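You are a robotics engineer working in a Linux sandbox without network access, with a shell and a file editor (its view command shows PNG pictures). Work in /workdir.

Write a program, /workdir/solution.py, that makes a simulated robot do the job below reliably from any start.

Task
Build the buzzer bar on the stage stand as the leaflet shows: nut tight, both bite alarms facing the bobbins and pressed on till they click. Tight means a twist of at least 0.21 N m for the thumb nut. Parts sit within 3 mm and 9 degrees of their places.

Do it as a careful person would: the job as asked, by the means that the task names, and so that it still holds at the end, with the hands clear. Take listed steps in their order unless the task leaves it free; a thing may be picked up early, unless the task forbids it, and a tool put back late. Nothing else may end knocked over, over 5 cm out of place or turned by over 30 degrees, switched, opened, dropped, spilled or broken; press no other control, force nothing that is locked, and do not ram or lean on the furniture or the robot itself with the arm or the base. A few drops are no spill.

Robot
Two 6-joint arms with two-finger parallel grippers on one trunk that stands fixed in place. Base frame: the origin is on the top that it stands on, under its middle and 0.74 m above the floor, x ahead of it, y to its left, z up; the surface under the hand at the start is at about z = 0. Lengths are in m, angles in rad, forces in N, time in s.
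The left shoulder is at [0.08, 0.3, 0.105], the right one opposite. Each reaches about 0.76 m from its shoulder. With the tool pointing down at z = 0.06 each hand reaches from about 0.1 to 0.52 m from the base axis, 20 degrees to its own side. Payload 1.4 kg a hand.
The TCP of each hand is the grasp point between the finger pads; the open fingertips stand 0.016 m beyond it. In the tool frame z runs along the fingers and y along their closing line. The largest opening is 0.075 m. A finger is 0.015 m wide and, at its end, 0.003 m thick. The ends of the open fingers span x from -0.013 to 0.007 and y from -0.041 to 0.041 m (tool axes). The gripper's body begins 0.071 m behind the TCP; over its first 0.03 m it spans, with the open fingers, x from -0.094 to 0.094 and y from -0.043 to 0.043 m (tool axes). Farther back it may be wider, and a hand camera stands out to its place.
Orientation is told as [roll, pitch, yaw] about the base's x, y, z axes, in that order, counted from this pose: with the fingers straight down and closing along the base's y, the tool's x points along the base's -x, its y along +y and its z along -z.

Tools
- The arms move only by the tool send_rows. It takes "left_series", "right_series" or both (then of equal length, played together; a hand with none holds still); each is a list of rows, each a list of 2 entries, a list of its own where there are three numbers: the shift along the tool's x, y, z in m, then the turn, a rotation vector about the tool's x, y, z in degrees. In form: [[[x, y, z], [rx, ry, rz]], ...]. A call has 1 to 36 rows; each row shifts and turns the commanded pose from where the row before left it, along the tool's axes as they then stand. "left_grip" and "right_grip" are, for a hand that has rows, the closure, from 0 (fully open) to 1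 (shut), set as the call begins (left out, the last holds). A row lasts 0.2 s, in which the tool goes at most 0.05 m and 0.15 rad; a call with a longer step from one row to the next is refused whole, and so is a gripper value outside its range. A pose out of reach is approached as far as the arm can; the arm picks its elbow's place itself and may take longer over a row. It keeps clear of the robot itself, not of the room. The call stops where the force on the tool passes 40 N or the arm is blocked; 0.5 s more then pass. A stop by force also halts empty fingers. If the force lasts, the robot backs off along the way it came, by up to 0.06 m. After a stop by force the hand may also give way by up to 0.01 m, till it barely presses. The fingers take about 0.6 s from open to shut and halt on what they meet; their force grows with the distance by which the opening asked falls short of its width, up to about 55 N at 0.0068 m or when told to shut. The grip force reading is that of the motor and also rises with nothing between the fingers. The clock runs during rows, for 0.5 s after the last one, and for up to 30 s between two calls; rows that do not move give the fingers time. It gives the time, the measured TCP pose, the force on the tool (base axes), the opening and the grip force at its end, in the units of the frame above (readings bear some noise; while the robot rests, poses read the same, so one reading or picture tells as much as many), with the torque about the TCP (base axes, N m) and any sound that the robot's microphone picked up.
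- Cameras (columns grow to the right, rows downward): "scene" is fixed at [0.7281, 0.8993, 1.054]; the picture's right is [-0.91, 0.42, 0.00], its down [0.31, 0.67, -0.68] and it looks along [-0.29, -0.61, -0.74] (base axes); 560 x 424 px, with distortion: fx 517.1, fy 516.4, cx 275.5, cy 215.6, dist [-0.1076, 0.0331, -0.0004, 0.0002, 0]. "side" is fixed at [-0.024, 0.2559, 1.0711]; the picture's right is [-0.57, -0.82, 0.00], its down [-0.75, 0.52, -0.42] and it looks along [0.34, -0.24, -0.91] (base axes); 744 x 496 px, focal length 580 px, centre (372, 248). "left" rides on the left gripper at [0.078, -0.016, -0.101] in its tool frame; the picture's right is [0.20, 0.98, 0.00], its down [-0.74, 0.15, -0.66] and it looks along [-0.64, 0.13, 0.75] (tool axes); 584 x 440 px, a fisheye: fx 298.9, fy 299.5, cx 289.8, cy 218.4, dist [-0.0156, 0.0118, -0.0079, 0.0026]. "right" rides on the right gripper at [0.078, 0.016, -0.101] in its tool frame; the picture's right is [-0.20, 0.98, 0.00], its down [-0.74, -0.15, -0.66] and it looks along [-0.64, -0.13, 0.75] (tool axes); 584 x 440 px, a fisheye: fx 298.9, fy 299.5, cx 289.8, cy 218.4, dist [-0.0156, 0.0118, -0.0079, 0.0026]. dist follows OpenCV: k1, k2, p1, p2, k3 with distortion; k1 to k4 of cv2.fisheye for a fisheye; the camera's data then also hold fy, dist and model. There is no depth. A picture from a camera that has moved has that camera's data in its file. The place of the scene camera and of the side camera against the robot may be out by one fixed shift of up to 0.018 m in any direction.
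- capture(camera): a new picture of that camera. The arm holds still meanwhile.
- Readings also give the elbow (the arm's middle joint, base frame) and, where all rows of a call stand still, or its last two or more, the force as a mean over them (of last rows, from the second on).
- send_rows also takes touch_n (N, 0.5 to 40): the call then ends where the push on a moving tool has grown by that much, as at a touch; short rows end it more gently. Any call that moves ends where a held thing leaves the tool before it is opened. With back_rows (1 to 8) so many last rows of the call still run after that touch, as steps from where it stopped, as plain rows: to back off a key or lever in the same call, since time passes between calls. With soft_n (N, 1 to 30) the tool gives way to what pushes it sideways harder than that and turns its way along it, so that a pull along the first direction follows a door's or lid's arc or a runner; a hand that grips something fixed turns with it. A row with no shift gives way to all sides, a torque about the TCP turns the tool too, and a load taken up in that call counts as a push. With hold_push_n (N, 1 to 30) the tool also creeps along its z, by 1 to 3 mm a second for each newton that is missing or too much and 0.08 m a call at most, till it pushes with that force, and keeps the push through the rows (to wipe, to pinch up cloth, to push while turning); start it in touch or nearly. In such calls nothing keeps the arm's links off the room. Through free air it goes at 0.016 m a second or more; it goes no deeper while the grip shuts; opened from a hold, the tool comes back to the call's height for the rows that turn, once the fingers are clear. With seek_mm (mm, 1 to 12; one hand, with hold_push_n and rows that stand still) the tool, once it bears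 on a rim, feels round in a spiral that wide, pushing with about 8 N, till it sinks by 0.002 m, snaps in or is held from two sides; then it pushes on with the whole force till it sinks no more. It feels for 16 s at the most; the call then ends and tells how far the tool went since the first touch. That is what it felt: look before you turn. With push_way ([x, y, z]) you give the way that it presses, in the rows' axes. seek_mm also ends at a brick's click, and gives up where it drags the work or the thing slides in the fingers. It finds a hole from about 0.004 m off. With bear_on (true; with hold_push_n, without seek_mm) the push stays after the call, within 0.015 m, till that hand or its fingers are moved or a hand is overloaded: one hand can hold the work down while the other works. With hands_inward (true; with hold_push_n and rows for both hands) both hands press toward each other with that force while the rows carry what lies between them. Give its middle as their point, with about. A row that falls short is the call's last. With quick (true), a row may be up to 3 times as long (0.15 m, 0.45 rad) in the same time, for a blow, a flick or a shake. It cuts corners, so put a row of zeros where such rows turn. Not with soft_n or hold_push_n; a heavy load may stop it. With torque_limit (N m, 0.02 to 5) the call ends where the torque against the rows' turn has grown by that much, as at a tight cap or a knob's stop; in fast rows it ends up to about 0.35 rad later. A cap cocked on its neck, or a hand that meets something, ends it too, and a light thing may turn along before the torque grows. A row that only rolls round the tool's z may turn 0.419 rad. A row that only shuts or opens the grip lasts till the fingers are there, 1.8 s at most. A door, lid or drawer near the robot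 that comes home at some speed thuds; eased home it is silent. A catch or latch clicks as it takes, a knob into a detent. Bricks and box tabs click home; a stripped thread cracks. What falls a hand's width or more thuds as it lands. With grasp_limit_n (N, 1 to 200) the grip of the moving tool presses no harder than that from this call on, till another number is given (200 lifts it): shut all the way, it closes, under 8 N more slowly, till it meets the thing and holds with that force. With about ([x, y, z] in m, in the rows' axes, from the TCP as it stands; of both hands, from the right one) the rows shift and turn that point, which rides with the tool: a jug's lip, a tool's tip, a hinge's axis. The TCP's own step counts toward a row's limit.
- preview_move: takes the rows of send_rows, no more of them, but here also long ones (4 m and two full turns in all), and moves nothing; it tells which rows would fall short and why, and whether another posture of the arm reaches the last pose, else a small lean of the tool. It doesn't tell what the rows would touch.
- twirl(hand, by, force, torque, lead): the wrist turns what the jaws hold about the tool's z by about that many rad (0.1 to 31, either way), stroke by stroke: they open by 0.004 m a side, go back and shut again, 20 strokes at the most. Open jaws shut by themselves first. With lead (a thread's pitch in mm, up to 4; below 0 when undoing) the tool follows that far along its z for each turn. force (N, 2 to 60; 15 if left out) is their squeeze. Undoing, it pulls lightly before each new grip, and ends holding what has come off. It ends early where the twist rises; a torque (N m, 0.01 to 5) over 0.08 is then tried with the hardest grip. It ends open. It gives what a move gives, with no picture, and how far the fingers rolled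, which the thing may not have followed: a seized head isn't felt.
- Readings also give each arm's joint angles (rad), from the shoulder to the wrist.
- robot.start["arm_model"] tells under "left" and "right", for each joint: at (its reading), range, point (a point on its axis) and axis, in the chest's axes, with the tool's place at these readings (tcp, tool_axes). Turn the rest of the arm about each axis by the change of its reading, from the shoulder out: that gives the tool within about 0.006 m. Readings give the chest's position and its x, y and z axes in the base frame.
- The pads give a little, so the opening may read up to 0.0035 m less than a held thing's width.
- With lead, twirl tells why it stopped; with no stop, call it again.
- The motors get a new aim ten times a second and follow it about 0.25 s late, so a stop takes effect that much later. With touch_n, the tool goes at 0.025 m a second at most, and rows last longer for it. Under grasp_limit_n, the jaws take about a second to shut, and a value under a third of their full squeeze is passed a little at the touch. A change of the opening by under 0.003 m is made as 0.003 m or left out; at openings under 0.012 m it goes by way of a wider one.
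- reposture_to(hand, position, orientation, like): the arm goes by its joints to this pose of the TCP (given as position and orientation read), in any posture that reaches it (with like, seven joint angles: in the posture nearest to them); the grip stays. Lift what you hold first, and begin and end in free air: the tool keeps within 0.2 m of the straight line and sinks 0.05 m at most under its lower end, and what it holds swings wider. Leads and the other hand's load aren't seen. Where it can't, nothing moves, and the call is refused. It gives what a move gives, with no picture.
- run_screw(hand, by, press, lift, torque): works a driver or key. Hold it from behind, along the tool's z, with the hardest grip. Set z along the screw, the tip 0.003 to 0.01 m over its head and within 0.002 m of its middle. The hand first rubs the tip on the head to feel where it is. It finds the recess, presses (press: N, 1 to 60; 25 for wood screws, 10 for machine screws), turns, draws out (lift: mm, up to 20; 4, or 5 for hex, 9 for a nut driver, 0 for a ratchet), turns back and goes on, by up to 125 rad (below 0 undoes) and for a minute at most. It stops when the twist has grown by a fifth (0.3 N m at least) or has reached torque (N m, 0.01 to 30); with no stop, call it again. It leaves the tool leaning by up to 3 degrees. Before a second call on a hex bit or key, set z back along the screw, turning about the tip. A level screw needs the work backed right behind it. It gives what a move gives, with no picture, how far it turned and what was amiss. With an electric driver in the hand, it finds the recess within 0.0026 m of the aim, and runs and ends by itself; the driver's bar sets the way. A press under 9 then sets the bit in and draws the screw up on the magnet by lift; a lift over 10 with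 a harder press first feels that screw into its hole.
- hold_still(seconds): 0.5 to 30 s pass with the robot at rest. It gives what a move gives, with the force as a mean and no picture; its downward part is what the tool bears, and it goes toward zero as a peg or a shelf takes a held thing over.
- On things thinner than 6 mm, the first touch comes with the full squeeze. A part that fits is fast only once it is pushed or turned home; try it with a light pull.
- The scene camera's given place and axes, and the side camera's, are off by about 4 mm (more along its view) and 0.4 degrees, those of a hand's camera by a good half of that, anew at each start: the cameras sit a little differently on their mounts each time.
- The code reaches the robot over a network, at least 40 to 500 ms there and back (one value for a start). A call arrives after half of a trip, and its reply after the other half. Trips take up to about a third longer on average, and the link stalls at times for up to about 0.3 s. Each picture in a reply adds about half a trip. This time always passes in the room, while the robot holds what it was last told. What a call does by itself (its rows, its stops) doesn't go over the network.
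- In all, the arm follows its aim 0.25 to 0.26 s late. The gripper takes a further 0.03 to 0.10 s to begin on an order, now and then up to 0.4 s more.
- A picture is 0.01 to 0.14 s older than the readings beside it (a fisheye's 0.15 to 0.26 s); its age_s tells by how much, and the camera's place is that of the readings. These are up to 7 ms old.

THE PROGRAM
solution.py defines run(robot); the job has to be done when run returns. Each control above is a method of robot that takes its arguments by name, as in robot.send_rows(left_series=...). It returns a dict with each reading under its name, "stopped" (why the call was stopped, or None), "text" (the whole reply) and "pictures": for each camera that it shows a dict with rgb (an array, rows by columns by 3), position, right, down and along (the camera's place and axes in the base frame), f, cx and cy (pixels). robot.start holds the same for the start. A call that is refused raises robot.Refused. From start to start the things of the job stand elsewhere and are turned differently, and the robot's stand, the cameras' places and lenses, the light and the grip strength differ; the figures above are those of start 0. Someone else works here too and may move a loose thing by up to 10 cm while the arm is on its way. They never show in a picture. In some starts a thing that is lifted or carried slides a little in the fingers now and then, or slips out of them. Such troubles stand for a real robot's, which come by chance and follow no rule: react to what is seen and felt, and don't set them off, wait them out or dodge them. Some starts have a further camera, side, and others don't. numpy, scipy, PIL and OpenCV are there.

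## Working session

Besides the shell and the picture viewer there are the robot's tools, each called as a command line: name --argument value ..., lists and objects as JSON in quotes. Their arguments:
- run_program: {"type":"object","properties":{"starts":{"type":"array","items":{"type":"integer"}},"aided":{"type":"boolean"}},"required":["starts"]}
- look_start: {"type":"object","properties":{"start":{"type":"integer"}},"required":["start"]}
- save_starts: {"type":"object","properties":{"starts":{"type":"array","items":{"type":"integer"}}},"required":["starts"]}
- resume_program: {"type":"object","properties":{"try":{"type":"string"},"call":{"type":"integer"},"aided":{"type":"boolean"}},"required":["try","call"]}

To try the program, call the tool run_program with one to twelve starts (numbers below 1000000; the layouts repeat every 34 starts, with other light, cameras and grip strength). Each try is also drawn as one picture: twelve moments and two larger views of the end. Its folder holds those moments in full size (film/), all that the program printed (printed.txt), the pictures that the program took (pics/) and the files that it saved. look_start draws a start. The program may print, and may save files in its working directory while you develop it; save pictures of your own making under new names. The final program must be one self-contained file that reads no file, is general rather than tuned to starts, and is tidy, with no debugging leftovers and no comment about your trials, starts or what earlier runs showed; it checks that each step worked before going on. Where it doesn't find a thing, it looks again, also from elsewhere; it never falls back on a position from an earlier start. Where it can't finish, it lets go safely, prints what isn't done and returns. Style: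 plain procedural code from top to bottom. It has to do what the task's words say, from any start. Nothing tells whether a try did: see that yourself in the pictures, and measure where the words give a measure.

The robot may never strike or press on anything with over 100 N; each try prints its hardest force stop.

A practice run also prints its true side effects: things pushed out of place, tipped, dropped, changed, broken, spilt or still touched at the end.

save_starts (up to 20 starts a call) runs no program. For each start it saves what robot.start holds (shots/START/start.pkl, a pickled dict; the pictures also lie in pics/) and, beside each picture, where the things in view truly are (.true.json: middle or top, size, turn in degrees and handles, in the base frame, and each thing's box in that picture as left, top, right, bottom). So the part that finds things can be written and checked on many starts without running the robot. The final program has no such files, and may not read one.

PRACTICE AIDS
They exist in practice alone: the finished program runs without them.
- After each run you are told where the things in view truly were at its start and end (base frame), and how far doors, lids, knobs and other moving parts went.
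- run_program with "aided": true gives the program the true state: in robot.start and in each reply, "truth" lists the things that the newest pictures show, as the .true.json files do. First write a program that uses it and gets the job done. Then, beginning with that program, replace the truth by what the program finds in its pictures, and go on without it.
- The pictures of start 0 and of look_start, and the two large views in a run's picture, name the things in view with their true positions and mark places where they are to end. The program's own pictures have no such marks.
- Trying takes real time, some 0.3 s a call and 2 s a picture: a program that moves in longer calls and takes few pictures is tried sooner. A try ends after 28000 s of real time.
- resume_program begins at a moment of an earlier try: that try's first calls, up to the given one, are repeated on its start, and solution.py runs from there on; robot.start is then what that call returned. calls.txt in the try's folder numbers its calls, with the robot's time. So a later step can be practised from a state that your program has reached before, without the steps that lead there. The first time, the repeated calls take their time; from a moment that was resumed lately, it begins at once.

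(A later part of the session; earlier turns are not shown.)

View /workdir/pics/a.png

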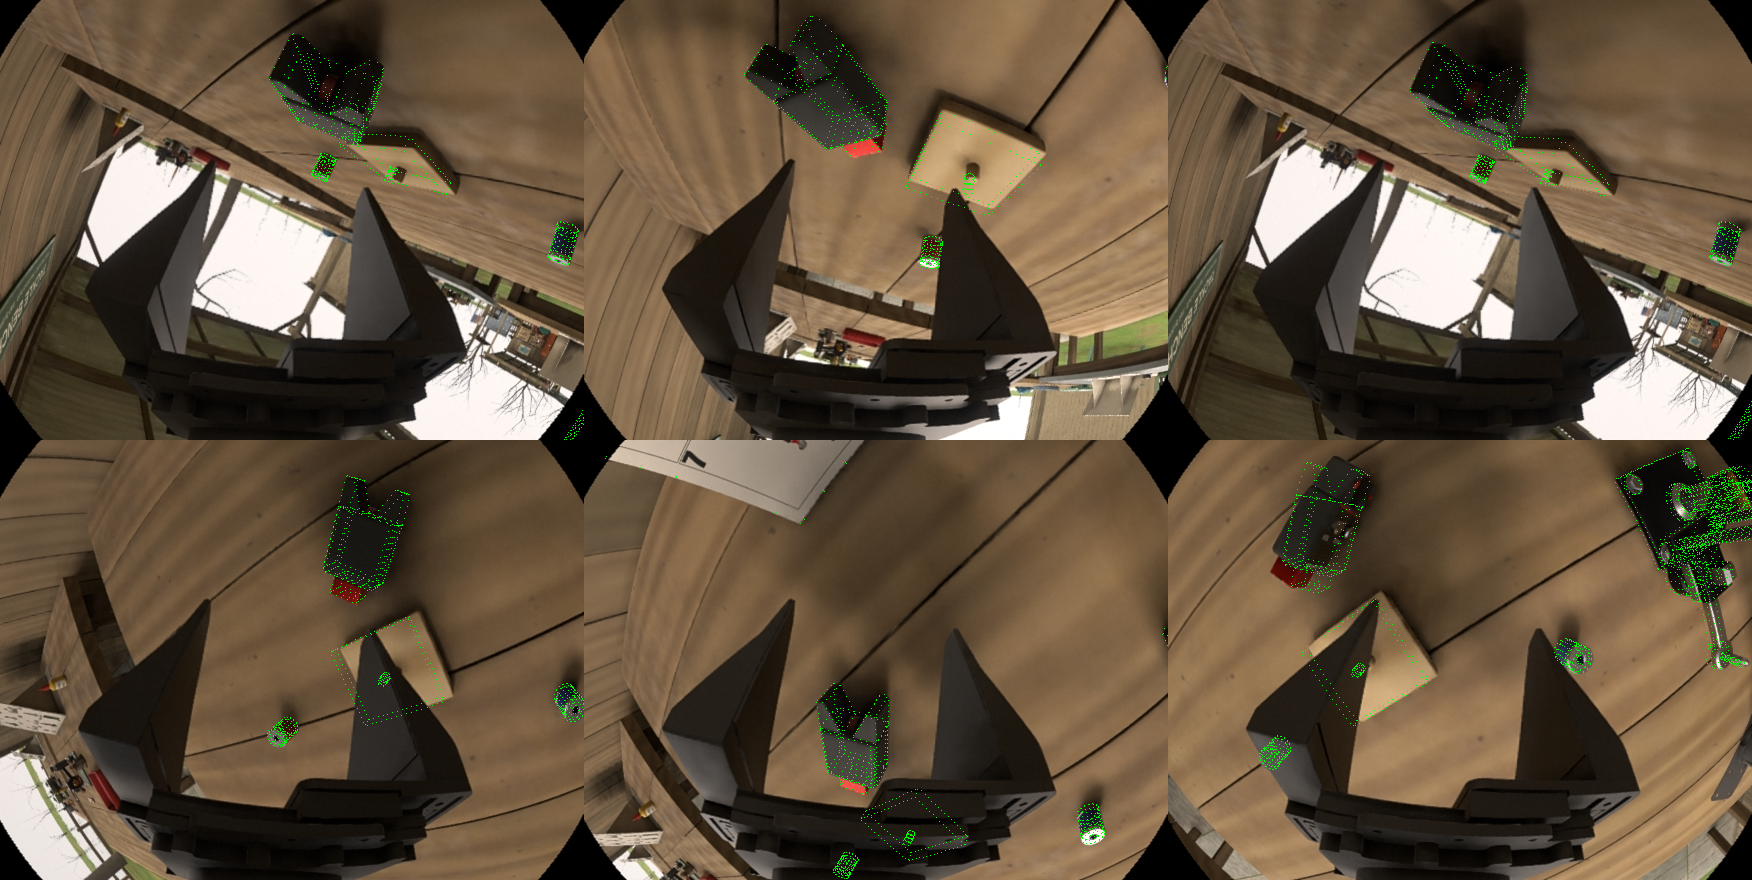

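```bash
cd /workdir; ls; wc -l src/*; diff -r src /tmp/src_026 && echo same; cat src/0_head.txt; cat src/a_geom*; cat src/b_solids*
```

```text
dev
pics
runs
shots
solution.py
src
start0
      6 src/0_head.txt
      0 src/__pycache__
    146 src/a_geom.py
    169 src/b_solids.py
    152 src/c_models.py
    272 src/d_edges.py
    187 src/e_world.py
    208 src/f_motion.py
    149 src/g_look.py
     57 src/h_track.py
    363 src/i_find.py
    247 src/j_grips.py
     19 src/k_steps.py
    544 src/l_work.py
     39 src/m_run.py
   2558 total
same
"""Builds the buzzer bar on the stage stand: bar, thumb nut, bobbin arms, snag ears, bite alarms, bobbins.

The hand cameras find the things by fitting solid models to the edges in their pictures. One Kalman filter learns
from these fits both where the things are and how far the arms' readings are out. Each part is picked up, set down
and gripped anew where it has to be, lined up over its post while the other hand watches, slid on and checked.
"""
import functools
import itertools
import math

import cv2
import numpy as np
from scipy.ndimage import distance_transform_edt
from scipy.spatial.transform import Rotation

MM = 0.001
DEG = math.pi / 180
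HANDS = ("left", "right")
UP = np.array([0.0, 0.0, 1.0])


# ---------------------------------------------------------------- geometry

def shift(x=0.0, y=0.0, z=0.0):
    pose = np.eye(4)
    pose[:3, 3] = x, y, z
    return pose


def turn(axis, angle):
    """Turn about x, y or z (axis 0, 1, 2); an array of angles gives an array of poses."""
    angle = np.asarray(angle, float)
    pose = np.zeros(angle.shape + (4, 4))
    i, j = (axis + 1) % 3, (axis + 2) % 3
    pose[..., axis, axis] = pose[..., 3, 3] = 1
    pose[..., i, i] = pose[..., j, j] = np.cos(angle)
    pose[..., j, i] = np.sin(angle)
    pose[..., i, j] = -np.sin(angle)
    return pose


def rot_x(angle):
    return turn(0, angle)


def rot_y(angle):
    return turn(1, angle)


def rot_z(angle):
    return turn(2, angle)


def inv(pose):
    out = np.zeros_like(pose)
    out[..., :3, :3] = np.swapaxes(pose[..., :3, :3], -1, -2)
    out[..., :3, 3] = -np.einsum("...ij,...j->...i", out[..., :3, :3], pose[..., :3, 3])
    out[..., 3, 3] = 1
    return out


def carry(pose, points):
    """Points (n, 3) given in a frame, told in the frame that the pose (or poses) is told in."""
    return np.asarray(points) @ np.swapaxes(pose[..., :3, :3], -1, -2) + pose[..., None, :3, 3]


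def from_step(step):
    """The pose of a shift (first three numbers) and a rotation vector (last three)."""
    pose = shift(*step[:3])
    pose[:3, :3] = cv2.Rodrigues(np.array(step[3:6], float))[0]
    return pose


def to_step(pose):
    return np.r_[pose[:3, 3], Rotation.from_matrix(pose[:3, :3]).as_rotvec()]


def wrap(angle, period=2 * math.pi):
    return (angle + period / 2) % period - period / 2


def unit(v):
    return v / (np.linalg.norm(v, axis=-1, keepdims=True) + 1e-12)


def yaw_of(pose):
    return math.atan2(pose[1, 0] - pose[0, 1], pose[0, 0] + pose[1, 1])


def level(x, y, z, yaw):
    return shift(x, y, z) @ rot_z(yaw)


# ---------------------------------------------------------------- the arms

DOWN = np.diag([-1.0, 1.0, -1.0, 1.0])
SIDE = {"left": 1, "right": -1}
SHOULDER_OUT, UPPER_ARM, FOREARM, WRIST, TCP = 0.02, 0.264, (-0.06, 0.245), 0.074, (0.044, 0.0, 0.1663)
JOINT_LOW = np.array([-2.2, -0.75, 0.45, -1.535, -1.45, -2.059])
JOINT_HIGH = np.array([2.2, 2.05, 3.05, 1.535, 1.45, 2.059])


def arm_base(hand):
    return np.array([0.06, 0.3 * SIDE[hand], 0.105])


def joint_frames(hand, q):
    """The frames of the six joints and of the tool, for joint angles of shape (..., 6)."""
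    q = np.asarray(q, float)
    offsets = [arm_base(hand), (SHOULDER_OUT, 0, 0), (0, 0, UPPER_ARM), (FOREARM[0], 0, FOREARM[1]),
               (0, 0, WRIST), (0, 0, 0)]
    frames, pose = [], np.eye(4)
    for i, axis in enumerate((2, 1, 1, 1, 0, 2)):
        pose = pose @ shift(*offsets[i]) @ turn(axis, q[..., i])
        frames.append(pose)
    return frames + [pose @ shift(*TCP)]


def tool_at(hand, q):
    return joint_frames(hand, q)[6]


def joints_for(hand, pose):
    """Joint angles for tool poses (..., 4, 4), and how far they stay from their limits."""
    axes = pose[..., :3, :3]
    wrist = pose[..., :3, 3] - axes @ np.array(TCP) - arm_base(hand)
    swing = np.arctan2(wrist[..., 1], wrist[..., 0])
    axes = rot_z(-swing)[..., :3, :3] @ axes
    pitch = np.arctan2(axes[..., 0, 2], axes[..., 2, 2])
    out = np.hypot(wrist[..., 0], wrist[..., 1]) - SHOULDER_OUT - WRIST * np.sin(pitch)
    up = wrist[..., 2] - WRIST * np.cos(pitch)
    fore = math.hypot(*FOREARM)
    bend = np.arccos(np.clip((out ** 2 + up ** 2 - UPPER_ARM ** 2 - fore ** 2) / (2 * UPPER_ARM * fore), -1, 1))
    shoulder = np.arctan2(out, up) - np.arctan2(fore * np.sin(bend), UPPER_ARM + fore * np.cos(bend))
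    elbow = bend - math.atan2(*FOREARM)
    q = np.stack([swing, shoulder, elbow, wrap(pitch - shoulder - elbow), -np.arcsin(np.clip(axes[..., 1, 2], -1, 1)),
                  np.arctan2(axes[..., 1, 0], axes[..., 1, 1])], -1)
    return q, np.minimum(q - JOINT_LOW, JOINT_HIGH - q).min(-1)


def read_pose(reply, hand):
    pose = shift(*reply[hand + "_position"])
    pose[:3, :3] = Rotation.from_euler("xyz", reply[hand + "_orientation"]).as_matrix()
    return pose @ DOWN


def camera_mount(hand):
    s = SIDE[hand]
    u, _, v = np.linalg.svd(np.array([[0.2 * s, -0.74, -0.644], [0.98, 0.153 * s, 0.132 * s], [0, -0.657, 0.754]]))
    pose = shift(0.078, -0.016 * s, -0.101)
    pose[:3, :3] = u @ v
    return pose


# ---------------------------------------------------------------- solids

PAINTS = ("table", "black", "grey", "steel", "red", "blue", "brass", "lime", "wood", "paper", "hand")
PAINT = {name: number for number, name in enumerate(PAINTS)}
STEEL, RED, BLUE = PAINT["steel"], PAINT["red"], PAINT["blue"]


def rect(x0, x1, y0, y1, z, corner=0.0):
    """A ring of points (mm) round a rectangle, with rounded corners if asked."""
    ring = []
    for k, (x, y) in enumerate(((x1 - corner, y1 - corner), (x0 + corner, y1 - corner),
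                                (x0 + corner, y0 + corner), (x1 - corner, y0 + corner))):
        for a in (np.array([0, 0.5, 1]) + k) * math.pi / 2 if corner else [0]:
            ring.append((x + corner * math.cos(a), y + corner * math.sin(a), z))
    return np.array(ring)


def square(x, y, z, width):
    return rect(x - width / 2, x + width / 2, y - width / 2, y + width / 2, z)


def circle(x, y, z, width, count=16):
    a = np.arange(count) * 2 * math.pi / count
    radius = width / (1 + math.cos(math.pi / count))
    return np.c_[x + radius * np.cos(a), y + radius * np.sin(a), np.full(count, z)]


def face_plane(corners, middle):
    spokes = corners - corners.mean(0)
    normal = unit(np.cross(spokes, np.roll(spokes, -1, 0)).sum(0))
    normal *= np.sign(normal @ (corners.mean(0) - middle))
    return np.r_[normal, (corners @ normal).max()]


def faces_of(rings):
    """The planes of the two ends, and row by row those of the sides, of a solid lofted through rings."""
    middle, count = rings.mean((0, 1)), rings.shape[1]
    sides = [[face_plane(np.array([a[i], a[(i + 1) % count], b[(i + 1) % count], b[i]]), middle) for i in range(count)]
             for a, b in zip(rings, rings[1:])]
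    return [face_plane(rings[0], middle), face_plane(rings[-1], middle)], sides


def solid(paint, *rings, hole=None, pose=np.eye(4), edges=True):
    """A convex solid lofted through rings (mm), with a six-sided hull. A hole is a ring drawn on both end faces."""
    rings = np.array(rings, float)
    low, high = rings.min((0, 1)), rings.max((0, 1))
    hull = rings if rings.shape[:2] == (2, 4) else [rect(low[0], high[0], low[1], high[1], z) for z in (low[2], high[2])]
    rings, hull = carry(pose, rings * MM), carry(pose, np.array(hull) * MM)
    levels, count = rings.shape[:2]
    ends, sides = faces_of(rings)
    lines = []
    for k, i in itertools.product(range(levels), range(count)):
        below, above = ends[0] if k == 0 else sides[k - 1][i], ends[1] if k == levels - 1 else sides[k][i]
        lines.append((rings[k, i], rings[k, (i + 1) % count], below[:3], above[:3], 0))
        if k < levels - 1:
            lines.append((rings[k, i], rings[k + 1, i], sides[k][i - 1][:3], sides[k][i][:3], int(count > 6)))
    if hole is not None:
        for end, ring in zip(ends, rings[[0, -1]]):
            rim = np.c_[hole[:, :2] * MM, np.full(len(hole), ring[0, 2])]
            lines += [(a, b, end[:3], end[:3], 2) for a, b in zip(rim, np.roll(rim, -1, 0))]
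    hull_ends, hull_sides = faces_of(hull)
    middle = hull.mean((0, 1))
    return dict(paint=PAINT[paint], points=rings.reshape(-1, 3), planes=np.vstack([ends] + sides),
                lines=lines if edges else [], middle=middle, radius=np.linalg.norm(hull - middle, axis=2).max(),
                corners=hull.reshape(8, 3), walls=np.vstack([hull_ends] + hull_sides))


def block(paint, x0, x1, y0, y1, z0, z1, **more):
    return solid(paint, rect(x0, x1, y0, y1, z0), rect(x0, x1, y0, y1, z1), **more)


def rod(paint, x, y, z0, z1, width, **more):
    return solid(paint, circle(x, y, z0, width), circle(x, y, z1, width), **more)


def model(solids, spacing=1.5 * MM):
    """Gathers solids into arrays, with sample points along all their edges."""
    shape = {key: np.array([s[key] for s in solids]) for key in ("paint", "middle", "radius", "corners", "walls")}
    points = np.vstack([s["points"] for s in solids])
    centre = (points.min(0) + points.max(0)) / 2
    shape.update(planes=[s["planes"] for s in solids], points=points, centre=centre,
                 size=np.linalg.norm(points - centre, axis=1).max())
    lines = [line + (number,) for number, s in enumerate(solids) for line in s["lines"]]
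    if lines:
        a, b, first, second, kind, owner = (np.array(column) for column in zip(*lines))
        length = np.linalg.norm(b - a, axis=1)
        counts = np.maximum(1, np.round(length / spacing)).astype(int)
        line = np.repeat(np.arange(len(lines)), counts)
        share = np.concatenate([(np.arange(n) + 0.5) / n for n in counts])
        shape.update(at=a[line] + (b - a)[line] * share[:, None], way=unit(b - a)[line], first=first[line],
                     second=second[line], kind=kind[line], owner=owner[line], length=(length / counts)[line])
    return shape


def cast(things, eye, rays):
    """For unit rays from an eye: distance to the first solid, its paint, and which of the (model, pose) pairs it is."""
    depth, paint, which = np.full(len(rays), np.inf), np.zeros(len(rays), int), np.full(len(rays), -1)
    for number, (shape, pose) in enumerate(things):
        origin, ways = (eye - pose[:3, 3]) @ pose[:3, :3], rays @ pose[:3, :3]
        toward = shape["middle"] - origin
        along = ways @ toward.T
        near = ((toward ** 2).sum(1) - np.maximum(along, 0) ** 2) < shape["radius"] ** 2
        for k in np.flatnonzero(near.any(0)):
            some = np.flatnonzero(near[:, k])
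            planes = shape["planes"][k]
            slope = ways[some] @ planes[:, :3].T
            reach = (planes[:, 3] - planes[:, :3] @ origin) / np.where(slope == 0, 1e-12, slope)
            enter, leave = np.where(slope < 0, reach, 0).max(1), np.where(slope >= 0, reach, np.inf).min(1)
            hit = (enter > 0) & (enter < leave) & (enter < depth[some])
            depth[some[hit]], paint[some[hit]], which[some[hit]] = enter[hit], shape["paint"][k], number
    return depth, paint, which


def mirrored(body, eye, rays):
    """The ways in which rays from an eye glance off a (model, pose) pair."""
    depths = [np.minimum(cast([body], eye + nudge, rays)[0], 9) for nudge in np.eye(4, 3) * 1e-6]
    normals = unit(np.array(depths[:3]).T - depths[3][:, None] + 1e-12)
    return rays - 2 * (rays * normals).sum(1, keepdims=True) * normals


# ---------------------------------------------------------------- cameras

def camera_pose(picture):
    u, _, v = np.linalg.svd(np.c_[picture["right"], picture["down"], picture["along"]])
    pose = shift(*picture["position"])
    pose[:3, :3] = u @ v
    return pose


def project(picture, points):
    """Pixels of points that are told in the camera's own frame."""
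    x, y, z = points[..., 0], points[..., 1], points[..., 2]
    k = picture.get("dist", np.zeros(5))
    if picture.get("model") == "fisheye":
        off = np.hypot(x, y) + 1e-12
        angle = np.minimum(np.arctan2(off, z), 1.5)
        scale = angle * (1 + sum(k[i] * angle ** (2 * i + 2) for i in range(4))) / off
        a, b = x * scale, y * scale
    else:
        a, b = np.clip(x / np.maximum(z, 1e-6), -1.2, 1.2), np.clip(y / np.maximum(z, 1e-6), -1.2, 1.2)
        r2 = a * a + b * b
        scale = 1 + r2 * (k[0] + r2 * (k[1] + r2 * k[4]))
        a, b = (a * scale + 2 * k[2] * a * b + k[3] * (r2 + 2 * a * a),
                b * scale + k[2] * (r2 + 2 * b * b) + 2 * k[3] * a * b)
    return np.stack([picture["f"] * a + picture["cx"], picture.get("fy", picture["f"]) * b + picture["cy"]], -1)


def rays_of(picture, pixels):
    """Unit rays, in the camera's own frame, through pixels."""
    focal = np.array([picture["f"], picture.get("fy", picture["f"])])
    flat = (pixels - [picture["cx"], picture["cy"]]) / focal
    for _ in range(4):
        if picture.get("model") == "fisheye":
            angle = np.linalg.norm(flat, axis=-1, keepdims=True) + 1e-9
            rays = np.concatenate([flat * np.sin(angle) / angle, np.cos(angle)], -1)
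        else:
            rays = unit(np.concatenate([flat, np.ones_like(flat[..., :1])], -1))
        flat = flat + (pixels - project(picture, rays)) / focal
    return rays


def sample(image, pixels):
    """Values of an image at pixels of any shape (..., 2)."""
    flat = pixels.reshape(-1, 2).astype(np.float32)
    grid = np.vstack([flat, np.zeros((-len(flat) % 512, 2), np.float32)]).reshape(-1, 512, 2)
    values = cv2.remap(image, grid, None, cv2.INTER_LINEAR, borderMode=cv2.BORDER_REPLICATE)
    return values.reshape((-1,) + image.shape[2:])[:len(flat)].reshape(pixels.shape[:-1] + image.shape[2:])wc: src/__pycache__: Is a directory
```

```bash
cd /workdir; cat src/f_motion*
```

```text
# ---------------------------------------------------------------- keeping clear

FAR = 0.05
WIDE = 0.02
PARKED = np.array([0.25, -0.5, 1.65, 1.4, 0.0, 0.0])


def hulls(bodies):
    """The hulls of (shape, pose, padding) triples, gathered in one frame."""
    corners, walls, pads = [], [], []
    for shape, pose, pad in bodies:
        corners.append(carry(pose, shape["corners"]))
        walls.append((shape["walls"] * [1, 1, 1, -1]) @ inv(pose))
        pads.append(np.full(len(shape["radius"]), pad))
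    return dict(corners=np.vstack(corners), walls=np.vstack(walls), pads=np.concatenate(pads))


def joined(*scenes):
    return {key: np.concatenate([scene[key] for scene in scenes]) for key in scenes[0]}


def gaps(shape, poses, scene):
    """For each pose of a shape, a lower bound on its distance from the hulls of a scene, up to FAR."""
    walls, least = scene["walls"], np.full(len(poses), FAR)
    middles = carry(poses, shape["middle"]).astype(np.float32)
    heights = (middles.reshape(-1, 3) @ walls[:, k, :3].T.astype(np.float32) + walls[:, k, 3].astype(np.float32)
               for k in range(6))
    apart = functools.reduce(np.maximum, heights).reshape(len(poses), -1, len(walls))
    which, own, other = np.nonzero(apart < shape["radius"][:, None] + scene["pads"] + FAR)
    planes = walls[other] @ poses[which]
    first = (planes[..., :3] @ shape["corners"][own].transpose(0, 2, 1)).min(2) + planes[..., 3]
    planes = (shape["walls"][own] * [1, 1, 1, -1]) @ inv(poses)[which]
    second = (planes[..., :3] @ scene["corners"][other].transpose(0, 2, 1)).min(2) + planes[..., 3]
    np.minimum.at(least, which, np.maximum(first.max(1), second.max(1)) - scene["pads"][other])
    return least


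def heights(shape, poses):
    return (poses[:, 2, :3] @ shape["points"].T).min(1) + poses[:, 2, 3]


OWN_ARM = hulls([(LINKS[1], np.eye(4), 0.01), (LINKS[0], np.eye(4), 0.01)])
UNSEEN = {"leaflet": model([block("table", 330, 900, -700, 600, 0, 270, edges=False)]),
          "ears": model([block("table", 0, 900, -700, 700, 0, 120, edges=False)])}


def scene_for(world, arm, without=(), other_arm=True, more=()):
    """All that an arm has to keep clear of, with room left for the tall things that are not found yet.
    The other arm counts as it stands, or else only with what it cannot move out of the way."""
    bodies = [(shape, pose, 0.0) for shape, pose in fixtures(world)] + list(more)
    for thing in world["things"]:
        if thing["pose"] is None:
            bodies += [(UNSEEN[thing["name"]], np.eye(4), 0.0)] if thing["name"] in UNSEEN else []
        elif thing["name"] == "leaflet":
            bodies += [(shape, thing["pose"], 0.008) for shape in (thing["shape"], WALL)]
        elif thing["holder"] != arm["hand"] and not any(thing is other for other in without):
            bodies.append((thing["shape"], pose_of(world, thing), 0.0))
    if other_arm:
        return hulls(bodies + [(shape, pose, 0.025) for shape, pose in arm_bodies(partner(world, arm))])
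    return hulls(bodies + [(SHOULDER, mount_of(partner(world, arm)), 0.0)])


def room(arm, q, scene, opening=None, load=None, floor=0.002):
    """How much room is left round the arm, and round a (shape, pose) that it carries, at joint readings (n, 6).
    For the fingers and the load, the table counts as lying lower by the floor."""
    bodies = arm_bodies(arm, q, opening)
    upper_arm, tool = inv(bodies[1][1]), bodies[-1][1]
    least = [gaps(shape, poses, scene) - 0.008 for shape, poses in bodies[2:5]]
    for shape, poses in bodies[5:] + ([(load[0], tool @ load[1])] if load else []):
        least += [gaps(shape, poses, scene), heights(shape, poses) + floor, gaps(shape, upper_arm @ poses, OWN_ARM)]
    outward = (inv(bodies[0][1]) @ bodies[4][1])[:, 0, 3]
    return np.min(least + [heights(*bodies[3]), heights(*bodies[7]), outward - 0.05], axis=0)


def load_of(arm):
    return (arm["load"]["shape"], arm["load"]["pose"]) if arm["load"] else None


def hand_points(arm, q):
    return carry(tool_at(arm["hand"], q), [[0, 0, 0.02], [0.09, 0, -0.1], [-0.1, 0, -0.07]])


def travel(arm, q):
    """How far the hand has swept at each of a row of joint readings."""
    return np.r_[0, np.cumsum(np.linalg.norm(np.diff(hand_points(arm, q), axis=0), axis=2).max(1))]


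def through(arm, corners):
    """Joint readings at small steps along straight lines through the corners."""
    legs = [np.linspace(a, b, 2 + int(travel(arm, np.linspace(a, b, 6))[-1] / 0.012))[1:] for a, b in zip(corners, corners[1:])]
    return np.vstack([corners[0]] + legs)


def waypoints(world, arm, starts, wild):
    """For each of some joint readings, others with the hand raised, drawn back or tucked in, the more at random the wilder."""
    rng, count, tools = world["rng"], len(starts), tool_at(arm["hand"], starts)
    ways = unit(UP - rng.uniform(0, 1.5, (count, 1)) * tools[:, :3, 2]) + rng.normal(size=(count, 3)) * 0.5 * wild
    tools[:, :3, 3] += ways * rng.uniform(0.02, 0.12 + 0.2 * wild, (count, 1))
    q = joints_for(arm["hand"], tools)[0]
    q[::2, 1:] += (PARKED + [0, -0.1, -0.2, 0, 0, 0] - q[::2])[:, 1:] * rng.uniform(0.3, 1, (count // 2, 1)) * (wild > 0)
    q += rng.normal(size=(count, 6)) * [0.5, 0.2, 0.2, 0.2, 0.3, 0.5] * wild * rng.uniform(size=(count, 1))
    return np.clip(q, JOINT_LOW + 0.05, JOINT_HIGH - 0.05)


def route(world, arm, goal, scene, opening):
    """A free way through the joints' space, grown from both ends; None if none is found.
    Away from its ends it keeps a wide berth, and a narrower one only where nothing else is found."""
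    rng, ends = world["rng"], np.array([arm["q"], goal])
    spare = room(arm, ends, scene, opening, load_of(arm))

    def passable(legs, care):
        ways = [through(arm, leg) for leg in legs]
        q = np.vstack(ways)
        away = np.linalg.norm(hand_points(arm, q)[:, None] - hand_points(arm, ends), axis=-1).max(-1)
        needed = np.minimum((spare + 0.2 * np.maximum(away - 0.02, 0)).min(1) - 0.002, WIDE)
        free = room(arm, q, scene, opening, load_of(arm)) >= np.minimum(needed, care * needed)
        return np.minimum.reduceat(free, np.cumsum([0] + [len(way) for way in ways[:-1]]))

    trees, tried = ([[ends[0]]], [[ends[1]]]), set()
    for stage in range(14):
        care = min(1.0, 1.3 - stage / 14)
        pairs = [pair for pair in itertools.product(*(range(len(tree)) for tree in trees)) if pair not in tried]
        paths = {(a, b): np.array(trees[0][a] + trees[1][b][::-1]) for a, b in pairs}
        pairs.sort(key=lambda pair: np.abs(np.diff(paths[pair], axis=0)).max(1).sum() * rng.uniform(1, 1 + stage / 4))
        tried.update(pairs[:40])
        free = passable([np.array([trees[0][a][-1], trees[1][b][-1]]) for a, b in pairs[:40]], care) if pairs else []
        if any(free):
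            return through(arm, paths[pairs[np.argmax(free)]])
        for tree in trees:
            stems = [tree[k] for k in rng.integers(len(tree), size=12)]
            tips = waypoints(world, arm, np.array([stem[-1] for stem in stems]), min(stage / 4, 1))
            free = passable([np.array([stem[-1], tip]) for stem, tip in zip(stems, tips)], care)
            tree += [stem + [tip] for stem, tip, good in zip(stems, tips, free) if good]
    return None


# ---------------------------------------------------------------- moving

STILL = [[0, 0, 0], [0, 0, 0]]


def take_reply(world, reply):
    world["reply"] = reply
    world["clicked"] |= any(word in str(reply.get("heard")) for word in ("snap", "click"))
    for hand, arm in world["arms"].items():
        note_pose(world, arm, read_pose(reply, hand))
        arm["opening"] = reply[hand + "_grip_width"]
    return reply


def halted(reply):
    return bool(reply["stopped"]) or any("out of reach" in key for key in reply)


def send(world, arm, aims, opening=None, rest=1, **more):
    """Commands the tool through these poses, as they are read. Tells whether it went all the way."""
    rows = []
    for aim in aims:
        step = to_step(inv(arm["aim"]) @ aim)
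        for left in range(1 + int(max(np.linalg.norm(step[:3]) / 0.049, np.linalg.norm(step[3:]) / 0.147)), 0, -1):
            step = to_step(inv(arm["aim"]) @ aim) / left
            rows.append([np.round(step[:3], 4).tolist(), np.round(step[3:] / DEG, 1).tolist()])
            arm["aim"] = arm["aim"] @ from_step(np.r_[rows[-1][0], np.radians(rows[-1][1])])
    rows += [STILL] * rest
    if opening is not None:
        more[arm["hand"] + "_grip"] = float(np.clip(1 - opening / OPEN, 0, 1))
    for first in range(0, len(rows), 36):
        reply = take_reply(world, world["robot"].send_rows(**{arm["hand"] + "_series": rows[first:first + 36]}, **more))
        if halted(reply):
            arm.update(aim=arm["read"], offset=np.zeros(6))
            LOG("HALT", reply["stopped"], [reply[key] for key in reply if "out of reach" in key], reply[arm["hand"] + "_ft_force"])
            return False
    return True


def follow(world, arm, way, left, opening=None):
    """Sends a way in rows that are the shorter, the less room there is."""
    tools = tool_at(arm["hand"], way)
    turns = Rotation.from_matrix((inv(tools[:-1]) @ tools[1:])[:, :3, :3]).magnitude()
    shares = np.max([np.linalg.norm(np.diff(tools[:, :3, 3], axis=0), axis=1) / 0.047, turns / 0.14,
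                     np.diff(travel(arm, way)) / (0.014 + np.maximum(left[1:], 0))], axis=0)
    time = np.r_[0, np.cumsum(shares)]
    ticks = np.linspace(0, time[-1], 2 + int(time[-1]))[1:]
    q = np.stack([np.interp(ticks, time, column) for column in way.T], -1)
    arm["offset"] = np.zeros(6)
    return send(world, arm, tool_at(arm["hand"], q), opening, rest=2)


def go(world, arm, goal, opening=None):
    """Moves an arm to joint readings through free air. It sets its opening at the start or, if that is cramped, at the end."""
    scene = scene_for(world, arm)
    if opening is not None and room(arm, arm["q"][None], scene, opening)[0] < 0.004:
        return go(world, arm, goal) and send(world, arm, [], opening)
    way = route(world, arm, goal, scene, opening)
    LOG("go", arm["hand"], None if way is None else travel(arm, way)[-1])
    return way is not None and follow(world, arm, way, room(arm, way, scene, opening, load_of(arm)), opening)


def glide(world, arm, tool, trim=0.0, pace=0.005, rest=1, **more):
    """Moves the tool straight to a true pose. The trim is the share of the present gap between command and reading
    that the command makes up for from now on."""
    arm["offset"] = arm["offset"] + trim * (to_step(inv(arm["read"]) @ arm["aim"]) - arm["offset"])
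    q = np.clip(joints_to(arm, tool)[0], JOINT_LOW + 0.005, JOINT_HIGH - 0.005)
    step = to_step(inv(arm["aim"]) @ tool_at(arm["hand"], q) @ from_step(arm["offset"]))
    count = 1 + int(max(np.linalg.norm(step[:3]), 0.06 * np.linalg.norm(step[3:])) / pace)
    return send(world, arm, [arm["aim"] @ from_step(step * (k + 1) / count) for k in range(count)], rest=rest, **more)
```

```bash
cd /workdir; cat src/c_models*; cat src/e_world*
```

```text
# ---------------------------------------------------------------- the things of the job
# Measures in mm. Seen from the front of the finished set, x runs to the right, y to the back and z up.

def stand_solids():
    washers = [rod("steel", 44 * i, 31.5 * j, 7.5, 8.4, 17.7) for i in (-1, 1) for j in (-1, 1)]
    return [block("black", -54.3, 54.3, -41.7, 41.7, 0, 7.5), *washers,
            solid("steel", circle(0, 0, 7.5, 34), circle(0, 0, 13.4, 34), circle(0, 0, 17.5, 22)),
            rod("steel", 0, 0, 17.5, 55.4, 21.8), rod("steel", 0, 0, 55.4, 61.5, 27),
            solid("steel", square(0, 0, 61.5, 11.9), square(0, 0, 71.4, 11.9), square(0, 0, 74.3, 8)),
            rod("steel", 0, 0, 74.3, 91, 7.7)]


def bar_solids():
    solids = [block("black", -14.3, 14.3, -14.3, 14.3, 0, 12.8, hole=square(0, 0, 0, 12.4))]
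    for s in (-1, 1):
        a, b = np.array([13 * s, 1.8]), np.array([85 * s, -36])
        across = unit((b - a)[::-1] * [-1, 1]) * 6.4
        ring = np.array([a - across, b - across, b + across, a + across])
        solids += [solid("black", np.c_[ring, [0] * 4], np.c_[ring, [12.8] * 4]), rod("black", 85 * s, -30, 0, 13, 29),
                   solid("steel", *(square(85 * s, -30, z, width) for z, width in ((13, 9.8), (40.5, 9.8), (43.6, 6))))]
    return solids


def arm_solids():
    return [block("steel", -12.7, 12.7, -12.7, 12.7, 0.2, 7.5, hole=square(0, 0, 0, 11.1)),
            block("steel", -4.7, 4.7, -50.5, -12, 0.8, 6.2), solid("steel", circle(0, -58, 1, 19), circle(0, -58, 7.7, 17.9)),
            rod("steel", 0, -58, 7.7, 27.2, 4.1)]


def ears_solids():
    rods = [part for x in (-18, 18) for part in (rod("grey", x, 24, 6.6, 112, 5.2), rod("lime", x, 24, 112, 119.3, 6.7))]
    return [block("black", -12.7, 12.7, -12.7, 14.5, 0, 6.8, hole=square(0, 0, 0, 10.9)),
            block("black", -23.5, 23.5, 13.6, 29.7, 0, 6.6), *rods]


def alarm_solids(colour):
    horns = [solid("grey", rect(*sorted((4.1 * s, 21 * s)), -11.4, 11.4, 62.5),
                   rect(*sorted((14.9 * s, 20 * s)), -11.4, 11.4, 85.5)) for s in (-1, 1)]
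    body = solid("grey", rect(-18.5, 18.5, -11.5, 11.5, 13.6, 1.5), rect(-20.7, 20.7, -13.7, 13.7, 16.4, 2.9),
                 rect(-20.7, 20.7, -13.7, 13.7, 62.5, 2.9))
    knobs = [rod("steel", x, 45, 13.7, 19.5, 10, pose=rot_x(math.pi / 2), edges=False) for x in (-10, 10)]
    return [block(colour, -10.7, 10.7, -10.7, 10.7, 0, 13.6, hole=square(0, 0, 0, 11)), body, *horns, *knobs]


def bobbin_solids(colour):
    return [rod("steel", 0, 0, 0, 4.5, 19.4), rod(colour, 0, 0, 4.5, 22.6, 19),
            rod("steel", 0, 0, 22.6, 26.6, 19.4, hole=circle(0, 0, 0, 5.6, 10))]


def nut_solids():
    return [rod("brass", 0, 0, 0.2, 11.6, 29.1, hole=circle(0, 0, 0, 8.5, 10))]


def peg_solids():
    return [block("wood", -34.6, 34.6, -34.6, 34.6, 0, 11), rod("wood", 0, 0, 11, 22.6, 7)]


def leaflet_solids():
    return [block("paper", -210, 210, 0, 3, 0, 305, pose=shift(0, -0.0965, 0.002) @ rot_x(-30 * DEG)),
            solid("paper", rect(-170, 170, -80, 96, 0), rect(-170, 170, 15, 20, 180), edges=False),
            block("paper", -210, 210, -92, 96, 0, 1.5, edges=False)]


WALL = model([block("table", -900, 900, 105, 200, 0, 900, edges=False)])


# ---------------------------------------------------------------- the robot's shape

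OPEN = 0.075
# Cuts through a finger: z, the span in x, and the thickness. The first set encloses it, the second traces its tip.
FINGER_CUTS = ((16, -7, 6.5, 3.4), (-4, -23, 7, 6.5), (-35, -46, 9, 15), (-48, -66, 9, 20), (-56, -100, 9, 24),
               (-69, -100, 9, 24))
TIP_CUTS = ((16, -5.2, 5.4, 3.3), (3.7, -16.3, 4.7, 5.0), (-30, -38.7, 9.7, 10.3))


def finger_solids(cuts, side, inner=0.0):
    rings = [[(x1, side * inner, z), (x1, side * (inner + thick), z), (x0, side * (inner + thick), z), (x0, side * inner, z)]
             for z, x0, x1, thick in cuts]
    return [solid("hand", a, b) for a, b in zip(rings, rings[1:])]


def palm_solids(hand):
    camera = camera_mount(hand)
    return [block("hand", -92, 7, -45, 45, -95, -62), rod("hand", -44, 0, -150, -95, 62),
            block("hand", -16, 16, -16, 16, -34, -2, pose=camera),
            solid("hand", *([(x, y + j, z + k) for j, k in ((-7, -7), (7, -7), (7, 7), (-7, 7))]
                            for x, y, z in ((-15, 0, -125), (80, -16 * SIDE[hand], -118))))]


def pillar(radius, z0, z1):
    """An eight-sided pillar, made of blocks."""
    return [block("hand", -radius, radius, -0.42 * radius, 0.42 * radius, z0, z1, pose=rot_z(k * math.pi / 4), edges=False)
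            for k in range(4)]


FINGERS = {side: model(finger_solids(FINGER_CUTS, side)) for side in (-1, 1)}
OPEN_TIPS = model(finger_solids(TIP_CUTS, -1, 37.8) + finger_solids(TIP_CUTS, 1, 37.8))
PALMS = {hand: model(palm_solids(hand)) for hand in HANDS}
LINKS = [model([block("hand", *size, edges=False) for size in sizes]) for sizes in (
    [(-35, 55, -45, 45, -50, 35)],
    [(-30, 30, -33, 33, -20, 215), (-34, 34, -45, 45, 215, 298)],
    [(-90, 30, -33, 33, -32, 40), (-88, -32, -30, 30, 40, 190), (-92, -28, -40, 40, 190, 278)],
    [(-90, 30, -33, 33, 20, 106)],
    [(-36, 36, -32, 32, -32, 20)])]
TRUNK = model(pillar(55, 0, 48) + pillar(46, 48, 112) + [rod("hand", 0, 0, 112, 900, 60, edges=False)])
MOUNT = model([block("hand", -46, 46, -48, 48, 0, 66, edges=False), block("hand", -54, 56, -106, 106, 0, 6, edges=False)])
SHOULDER = model(pillar(60, 55, 305))


def hand_bodies(hand, tool, opening):
    return [(FINGERS[side], tool @ shift(0, side * opening / 2, 0)) for side in (-1, 1)] + [(PALMS[hand], tool)]


# ---------------------------------------------------------------- the set as the leaflet shows it

def lying(shape, x, y):
    """The pose in which a shape rests on the table, tilted by some degrees about x, then y."""
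    tilt = rot_y(y * DEG) @ rot_x(x * DEG)
    return shift(0, 0, -carry(tilt, shape["points"])[:, 2].min()) @ tilt


def kind(solids, clear, tilts=(), steady=1, toppled=(), turns=1, spacing=1.5 * MM, slack=(0.0, 0.0, 0.006), least=45):
    """A sort of thing: its shape, the share of its edges that shows in a clear sight of it, the ways it usually lies,
    how many of them need no prop, the ways it lies after a fall (degrees about x, then y), how many turns about z
    leave it the same, by what shift, turn and share of its distance a fit of it may be out, and the least length
    of edges (pixels) that tells it from the background."""
    shape = model(solids, spacing)
    rests = [lying(shape, *tilt) for tilt in (*tilts, *toppled)]
    return dict(shape=shape, clear=clear, steady=steady, usual=1 + len(tilts), rests=[np.eye(4)] + rests,
                turns=turns, slack=slack, least=least)


ALARM_TILTS = ((81, 0), (97, 0), (68, 0))
ALARM_FALLS = ((-90, 0), (0, 90), (0, -90), (180, 0))
EARS_FALLS = ((-91, 0), (106, 0), (97, 68), (97, -68), (180, 89), (180, -89))
ARM_FALLS = ((91, 86), (91, -86), (168, 70), (168, -70), (-164, 0))
KINDS = {
    "leaflet": kind(leaflet_solids(), 0.88, spacing=8 * MM),
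    "stand": kind(stand_solids(), 0.73, turns=2),
    "bar": kind(bar_solids(), 0.7),
    "ears": kind(ears_solids(), 0.84, toppled=EARS_FALLS),
    "red alarm": kind(alarm_solids("red"), 0.73, ALARM_TILTS, 2, ALARM_FALLS),
    "blue alarm": kind(alarm_solids("blue"), 0.73, ALARM_TILTS, 2, ALARM_FALLS),
    "peg block": kind(peg_solids(), 0.68, turns=4, slack=(4 * MM, 4 * DEG, 0.02)),
    "nut": kind(nut_solids(), 0.85, toppled=[(90, 0)], turns=24, slack=(0.0, 0.0, 0.012)),
    "red bobbin": kind(bobbin_solids("red"), 0.7, toppled=[(90, 0)], turns=24, slack=(0.0, DEG, 0.018)),
    "blue bobbin": kind(bobbin_solids("blue"), 0.7, toppled=[(90, 0)], turns=24, slack=(0.0, DEG, 0.018)),
    "arm": kind(arm_solids(), 0.57, toppled=ARM_FALLS, slack=(0.2 * MM, 0.7 * DEG, 0.025), least=130),
}
PAIRS = ("peg block", "ears", "arm")


# ---------------------------------------------------------------- what is known: one Kalman filter for arms and things
# An arm's errors: joint offsets, its base, its tool, its camera, a wobble that changes as it moves, and sag.

OFFSET, BASE, TOOL, LENS, WOBBLE, SAG = (slice(k, k + 6) for k in range(0, 36, 6))
WOBBLE_SPREAD = np.r_[[0.6 * MM] * 3, [0.15 * DEG] * 3]
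ARM_SPREAD = np.r_[np.array([0.7, 1.0, 1.0, 4.0, 3.0, 2.0]) * DEG, np.array([14, 14, 9]) * MM, [0.6 * DEG] * 3,
                   [1.5 * MM] * 3, [0.4 * DEG] * 3, [2.5 * MM] * 3, [0.5 * DEG] * 3, WOBBLE_SPREAD,
                   np.array([0.001, 0.3, 0.3, 0.5, 0.5, 0.001]) * DEG]
TIME_ALLOWED = 2700


def new_world(robot):
    names = [name for name in KINDS for _ in range(2 if name in PAIRS else 1)] + ["nut"]
    size = len(ARM_SPREAD)
    things = [dict(KINDS[name], name=name, holder=None, seat=None, last=0, failures=[], fallen=False, give=0.0,
                   at=slice(2 * size + 6 * k, 2 * size + 6 * k + 6)) for k, name in enumerate(names)]
    arms = {}
    for k, hand in enumerate(HANDS):
        read = read_pose(robot.start, hand)
        arms[hand] = dict(hand=hand, error=np.zeros(size), at=slice(k * size, (k + 1) * size), aim=read, read=read,
                          q=joints_for(hand, read)[0], opening=robot.start[hand + "_grip_width"], load=None,
                          offset=np.zeros(6), studied=False, mount=inv(read) @ camera_pose(robot.start["pictures"][hand]))
    world = dict(robot=robot, rng=np.random.default_rng(1), arms=arms, things=things[:-1], probe=things[-1],
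                 reply=robot.start, looks=0, clicked=False, leniency=0.0)
    forget(world)
    return world


def forget(world):
    """Forgets all that was seen. What was learnt of the arms' errors stays, as a first guess only."""
    for thing in world["things"] + [world["probe"]]:
        thing.update(pose=None, sure=False, sights=0, hint=None, facing=0.0)
    for arm in world["arms"].values():
        arm["checks"] = 0
    world["cov"] = np.diag(np.r_[ARM_SPREAD, ARM_SPREAD, np.zeros(6 * len(world["things"]) + 6)] ** 2)


def overdue(world):
    return world["reply"]["t"] > TIME_ALLOWED


def named(world, name):
    return [thing for thing in world["things"] if thing["name"] == name]


def partner(world, arm):
    return next(other for other in world["arms"].values() if other is not arm)


def true_joints(q, error):
    lean = np.cumsum(q[..., 1:4], -1)
    loads = np.stack([0 * q[..., 0], np.sin(lean[..., 0]), np.sin(lean[..., 1]), np.sin(lean[..., 2]),
                      np.sin(q[..., 4]), 0 * q[..., 0]], -1)
    return q + error[OFFSET] + error[SAG] * loads


def true_ends(hand, error):
    """What the errors put before and after the arm's own kinematics."""
    base = shift(*arm_base(hand))
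    return base @ from_step(error[BASE]) @ inv(base), from_step(error[TOOL] + error[WOBBLE])


def frames_of(arm, q, error=None):
    """Where the links and the tool truly are when the joints read q."""
    error = arm["error"] if error is None else error
    before, after = true_ends(arm["hand"], error)
    frames = [before @ frame for frame in joint_frames(arm["hand"], true_joints(q, error))]
    return frames[:6] + [frames[6] @ after]


def tool_of(arm, error=None):
    return frames_of(arm, arm["q"], error)[6]


def lens_of(arm, error=None):
    return arm["mount"] @ from_step((arm["error"] if error is None else error)[LENS])


def camera_of(arm, error=None):
    return tool_of(arm, error) @ lens_of(arm, error)


def joints_to(arm, tools):
    """The joint readings that truly put the tool at these poses, and how far they stay from their limits."""
    before, after = true_ends(arm["hand"], arm["error"])
    q = wanted = joints_for(arm["hand"], inv(before) @ tools @ inv(after))[0]
    for _ in range(2):
        q = q + wanted - true_joints(q, arm["error"])
    return q, np.minimum(q - JOINT_LOW, JOINT_HIGH - q).min(-1)


def pose_of(world, thing):
    return tool_of(world["arms"][thing["holder"]]) @ thing["pose"] if thing["holder"] else thing["pose"]


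def adjoint(pose):
    """Turns a small step told in a pose's own frame into the same motion told in the outer frame."""
    axes = pose[:3, :3]
    return np.block([[axes, np.cross(pose[:3, 3], axes.T).T], [np.zeros((3, 3)), axes]])


def arm_twist(world, arm, frame_of):
    """How a frame on an arm moves (6 rows) with each of the filter's numbers."""
    twist, back = np.zeros((6, len(world["cov"]))), inv(frame_of(arm))
    change = np.array([frame_of(arm, arm["error"] + 1e-6 * e) @ back for e in np.eye(len(ARM_SPREAD))]) / 1e-6
    twist[:, arm["at"]] = np.c_[change[:, :3, 3], change[:, 2, 1], change[:, 0, 2], change[:, 1, 0]].T
    return twist


def twist_of(world, thing):
    twist = np.zeros((6, len(world["cov"])))
    if thing["holder"]:
        twist = arm_twist(world, world["arms"][thing["holder"]], tool_of)
    twist[:, thing["at"]] = adjoint(pose_of(world, thing))
    return twist


def put(world, thing, pose, spread, axes, follows=None, holder=None):
    """Sets a thing's pose, in the room or in a hand. It shares the doubt of what it follows, and has a spread
    of its own along and about the axes of a given frame."""
    cov, at = world["cov"], thing["at"]
    rows = np.zeros((6, len(cov))) if follows is None else adjoint(inv(pose)) @ follows
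    shared = rows @ cov
    cov[at], cov[:, at] = shared, shared.T
    cov[at, at] = shared @ rows.T
    thing.update(pose=pose, holder=holder, sure=True)
    loosen(world, thing, spread, axes)


def loosen(world, thing, spread, axes):
    root = adjoint(inv(thing["pose"]) @ axes) * spread
    root[5] *= thing["turns"] < 8
    world["cov"][thing["at"], thing["at"]] += root @ root.T


def reframe(world, thing, change):
    """Tells a thing's pose by another frame on it, as where it is taken for one of its twins."""
    cov, at, rows = world["cov"], thing["at"], adjoint(inv(change))
    cov[at] = rows @ cov[at]
    cov[:, at] = cov[:, at] @ rows.T
    thing["pose"] = thing["pose"] @ change


def learn(world, rows, facts, pull):
    """The filter's update, from what was learnt about some combinations (rows) of its numbers."""
    cov = world["cov"]
    shared = cov @ rows.T
    gain = shared @ np.linalg.inv(np.eye(len(rows)) + facts @ rows @ shared)
    change = gain @ pull
    cov -= gain @ facts @ shared.T
    cov[:] = (cov + cov.T) / 2
    for arm in world["arms"].values():
        arm["error"] = arm["error"] + change[arm["at"]]
    for thing in world["things"] + [world["probe"]]:
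        if thing["pose"] is not None:
            thing["pose"] = thing["pose"] @ from_step(change[thing["at"]])


def note_pose(world, arm, read):
    """Takes in a new reading of the tool's pose. The farther the arm went, the less is left of its old wobble."""
    q = joints_for(arm["hand"], read)[0]
    travel = np.abs(q - arm["q"]).max()
    keep = math.exp(-travel / 0.4 - min(travel / 0.03, 0.15))
    at = np.arange(len(world["cov"]))[arm["at"]][WOBBLE]
    world["cov"][at] *= keep
    world["cov"][:, at] *= keep
    world["cov"][at, at] += (1 - keep ** 2) * WOBBLE_SPREAD ** 2
    arm["error"][WOBBLE] *= keep
    arm.update(read=read, q=q)


def mount_of(arm):
    """The place on the table under an arm's shoulder."""
    return shift(*arm_base(arm["hand"])[:2] + arm["error"][BASE][:2])


def fixtures(world):
    """The arms' mounts, and the trunk that stands between them."""
    drift = np.mean([arm["error"][BASE][:2] for arm in world["arms"].values()], axis=0)
    return [(TRUNK, shift(*drift))] + [(MOUNT, mount_of(arm)) for arm in world["arms"].values()]


def arm_bodies(arm, q=None, opening=None):
    frames = frames_of(arm, arm["q"] if q is None else q)
    return list(zip(LINKS, frames)) + hand_bodies(arm["hand"], frames[6], arm["opening"] if opening is None else opening)
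```

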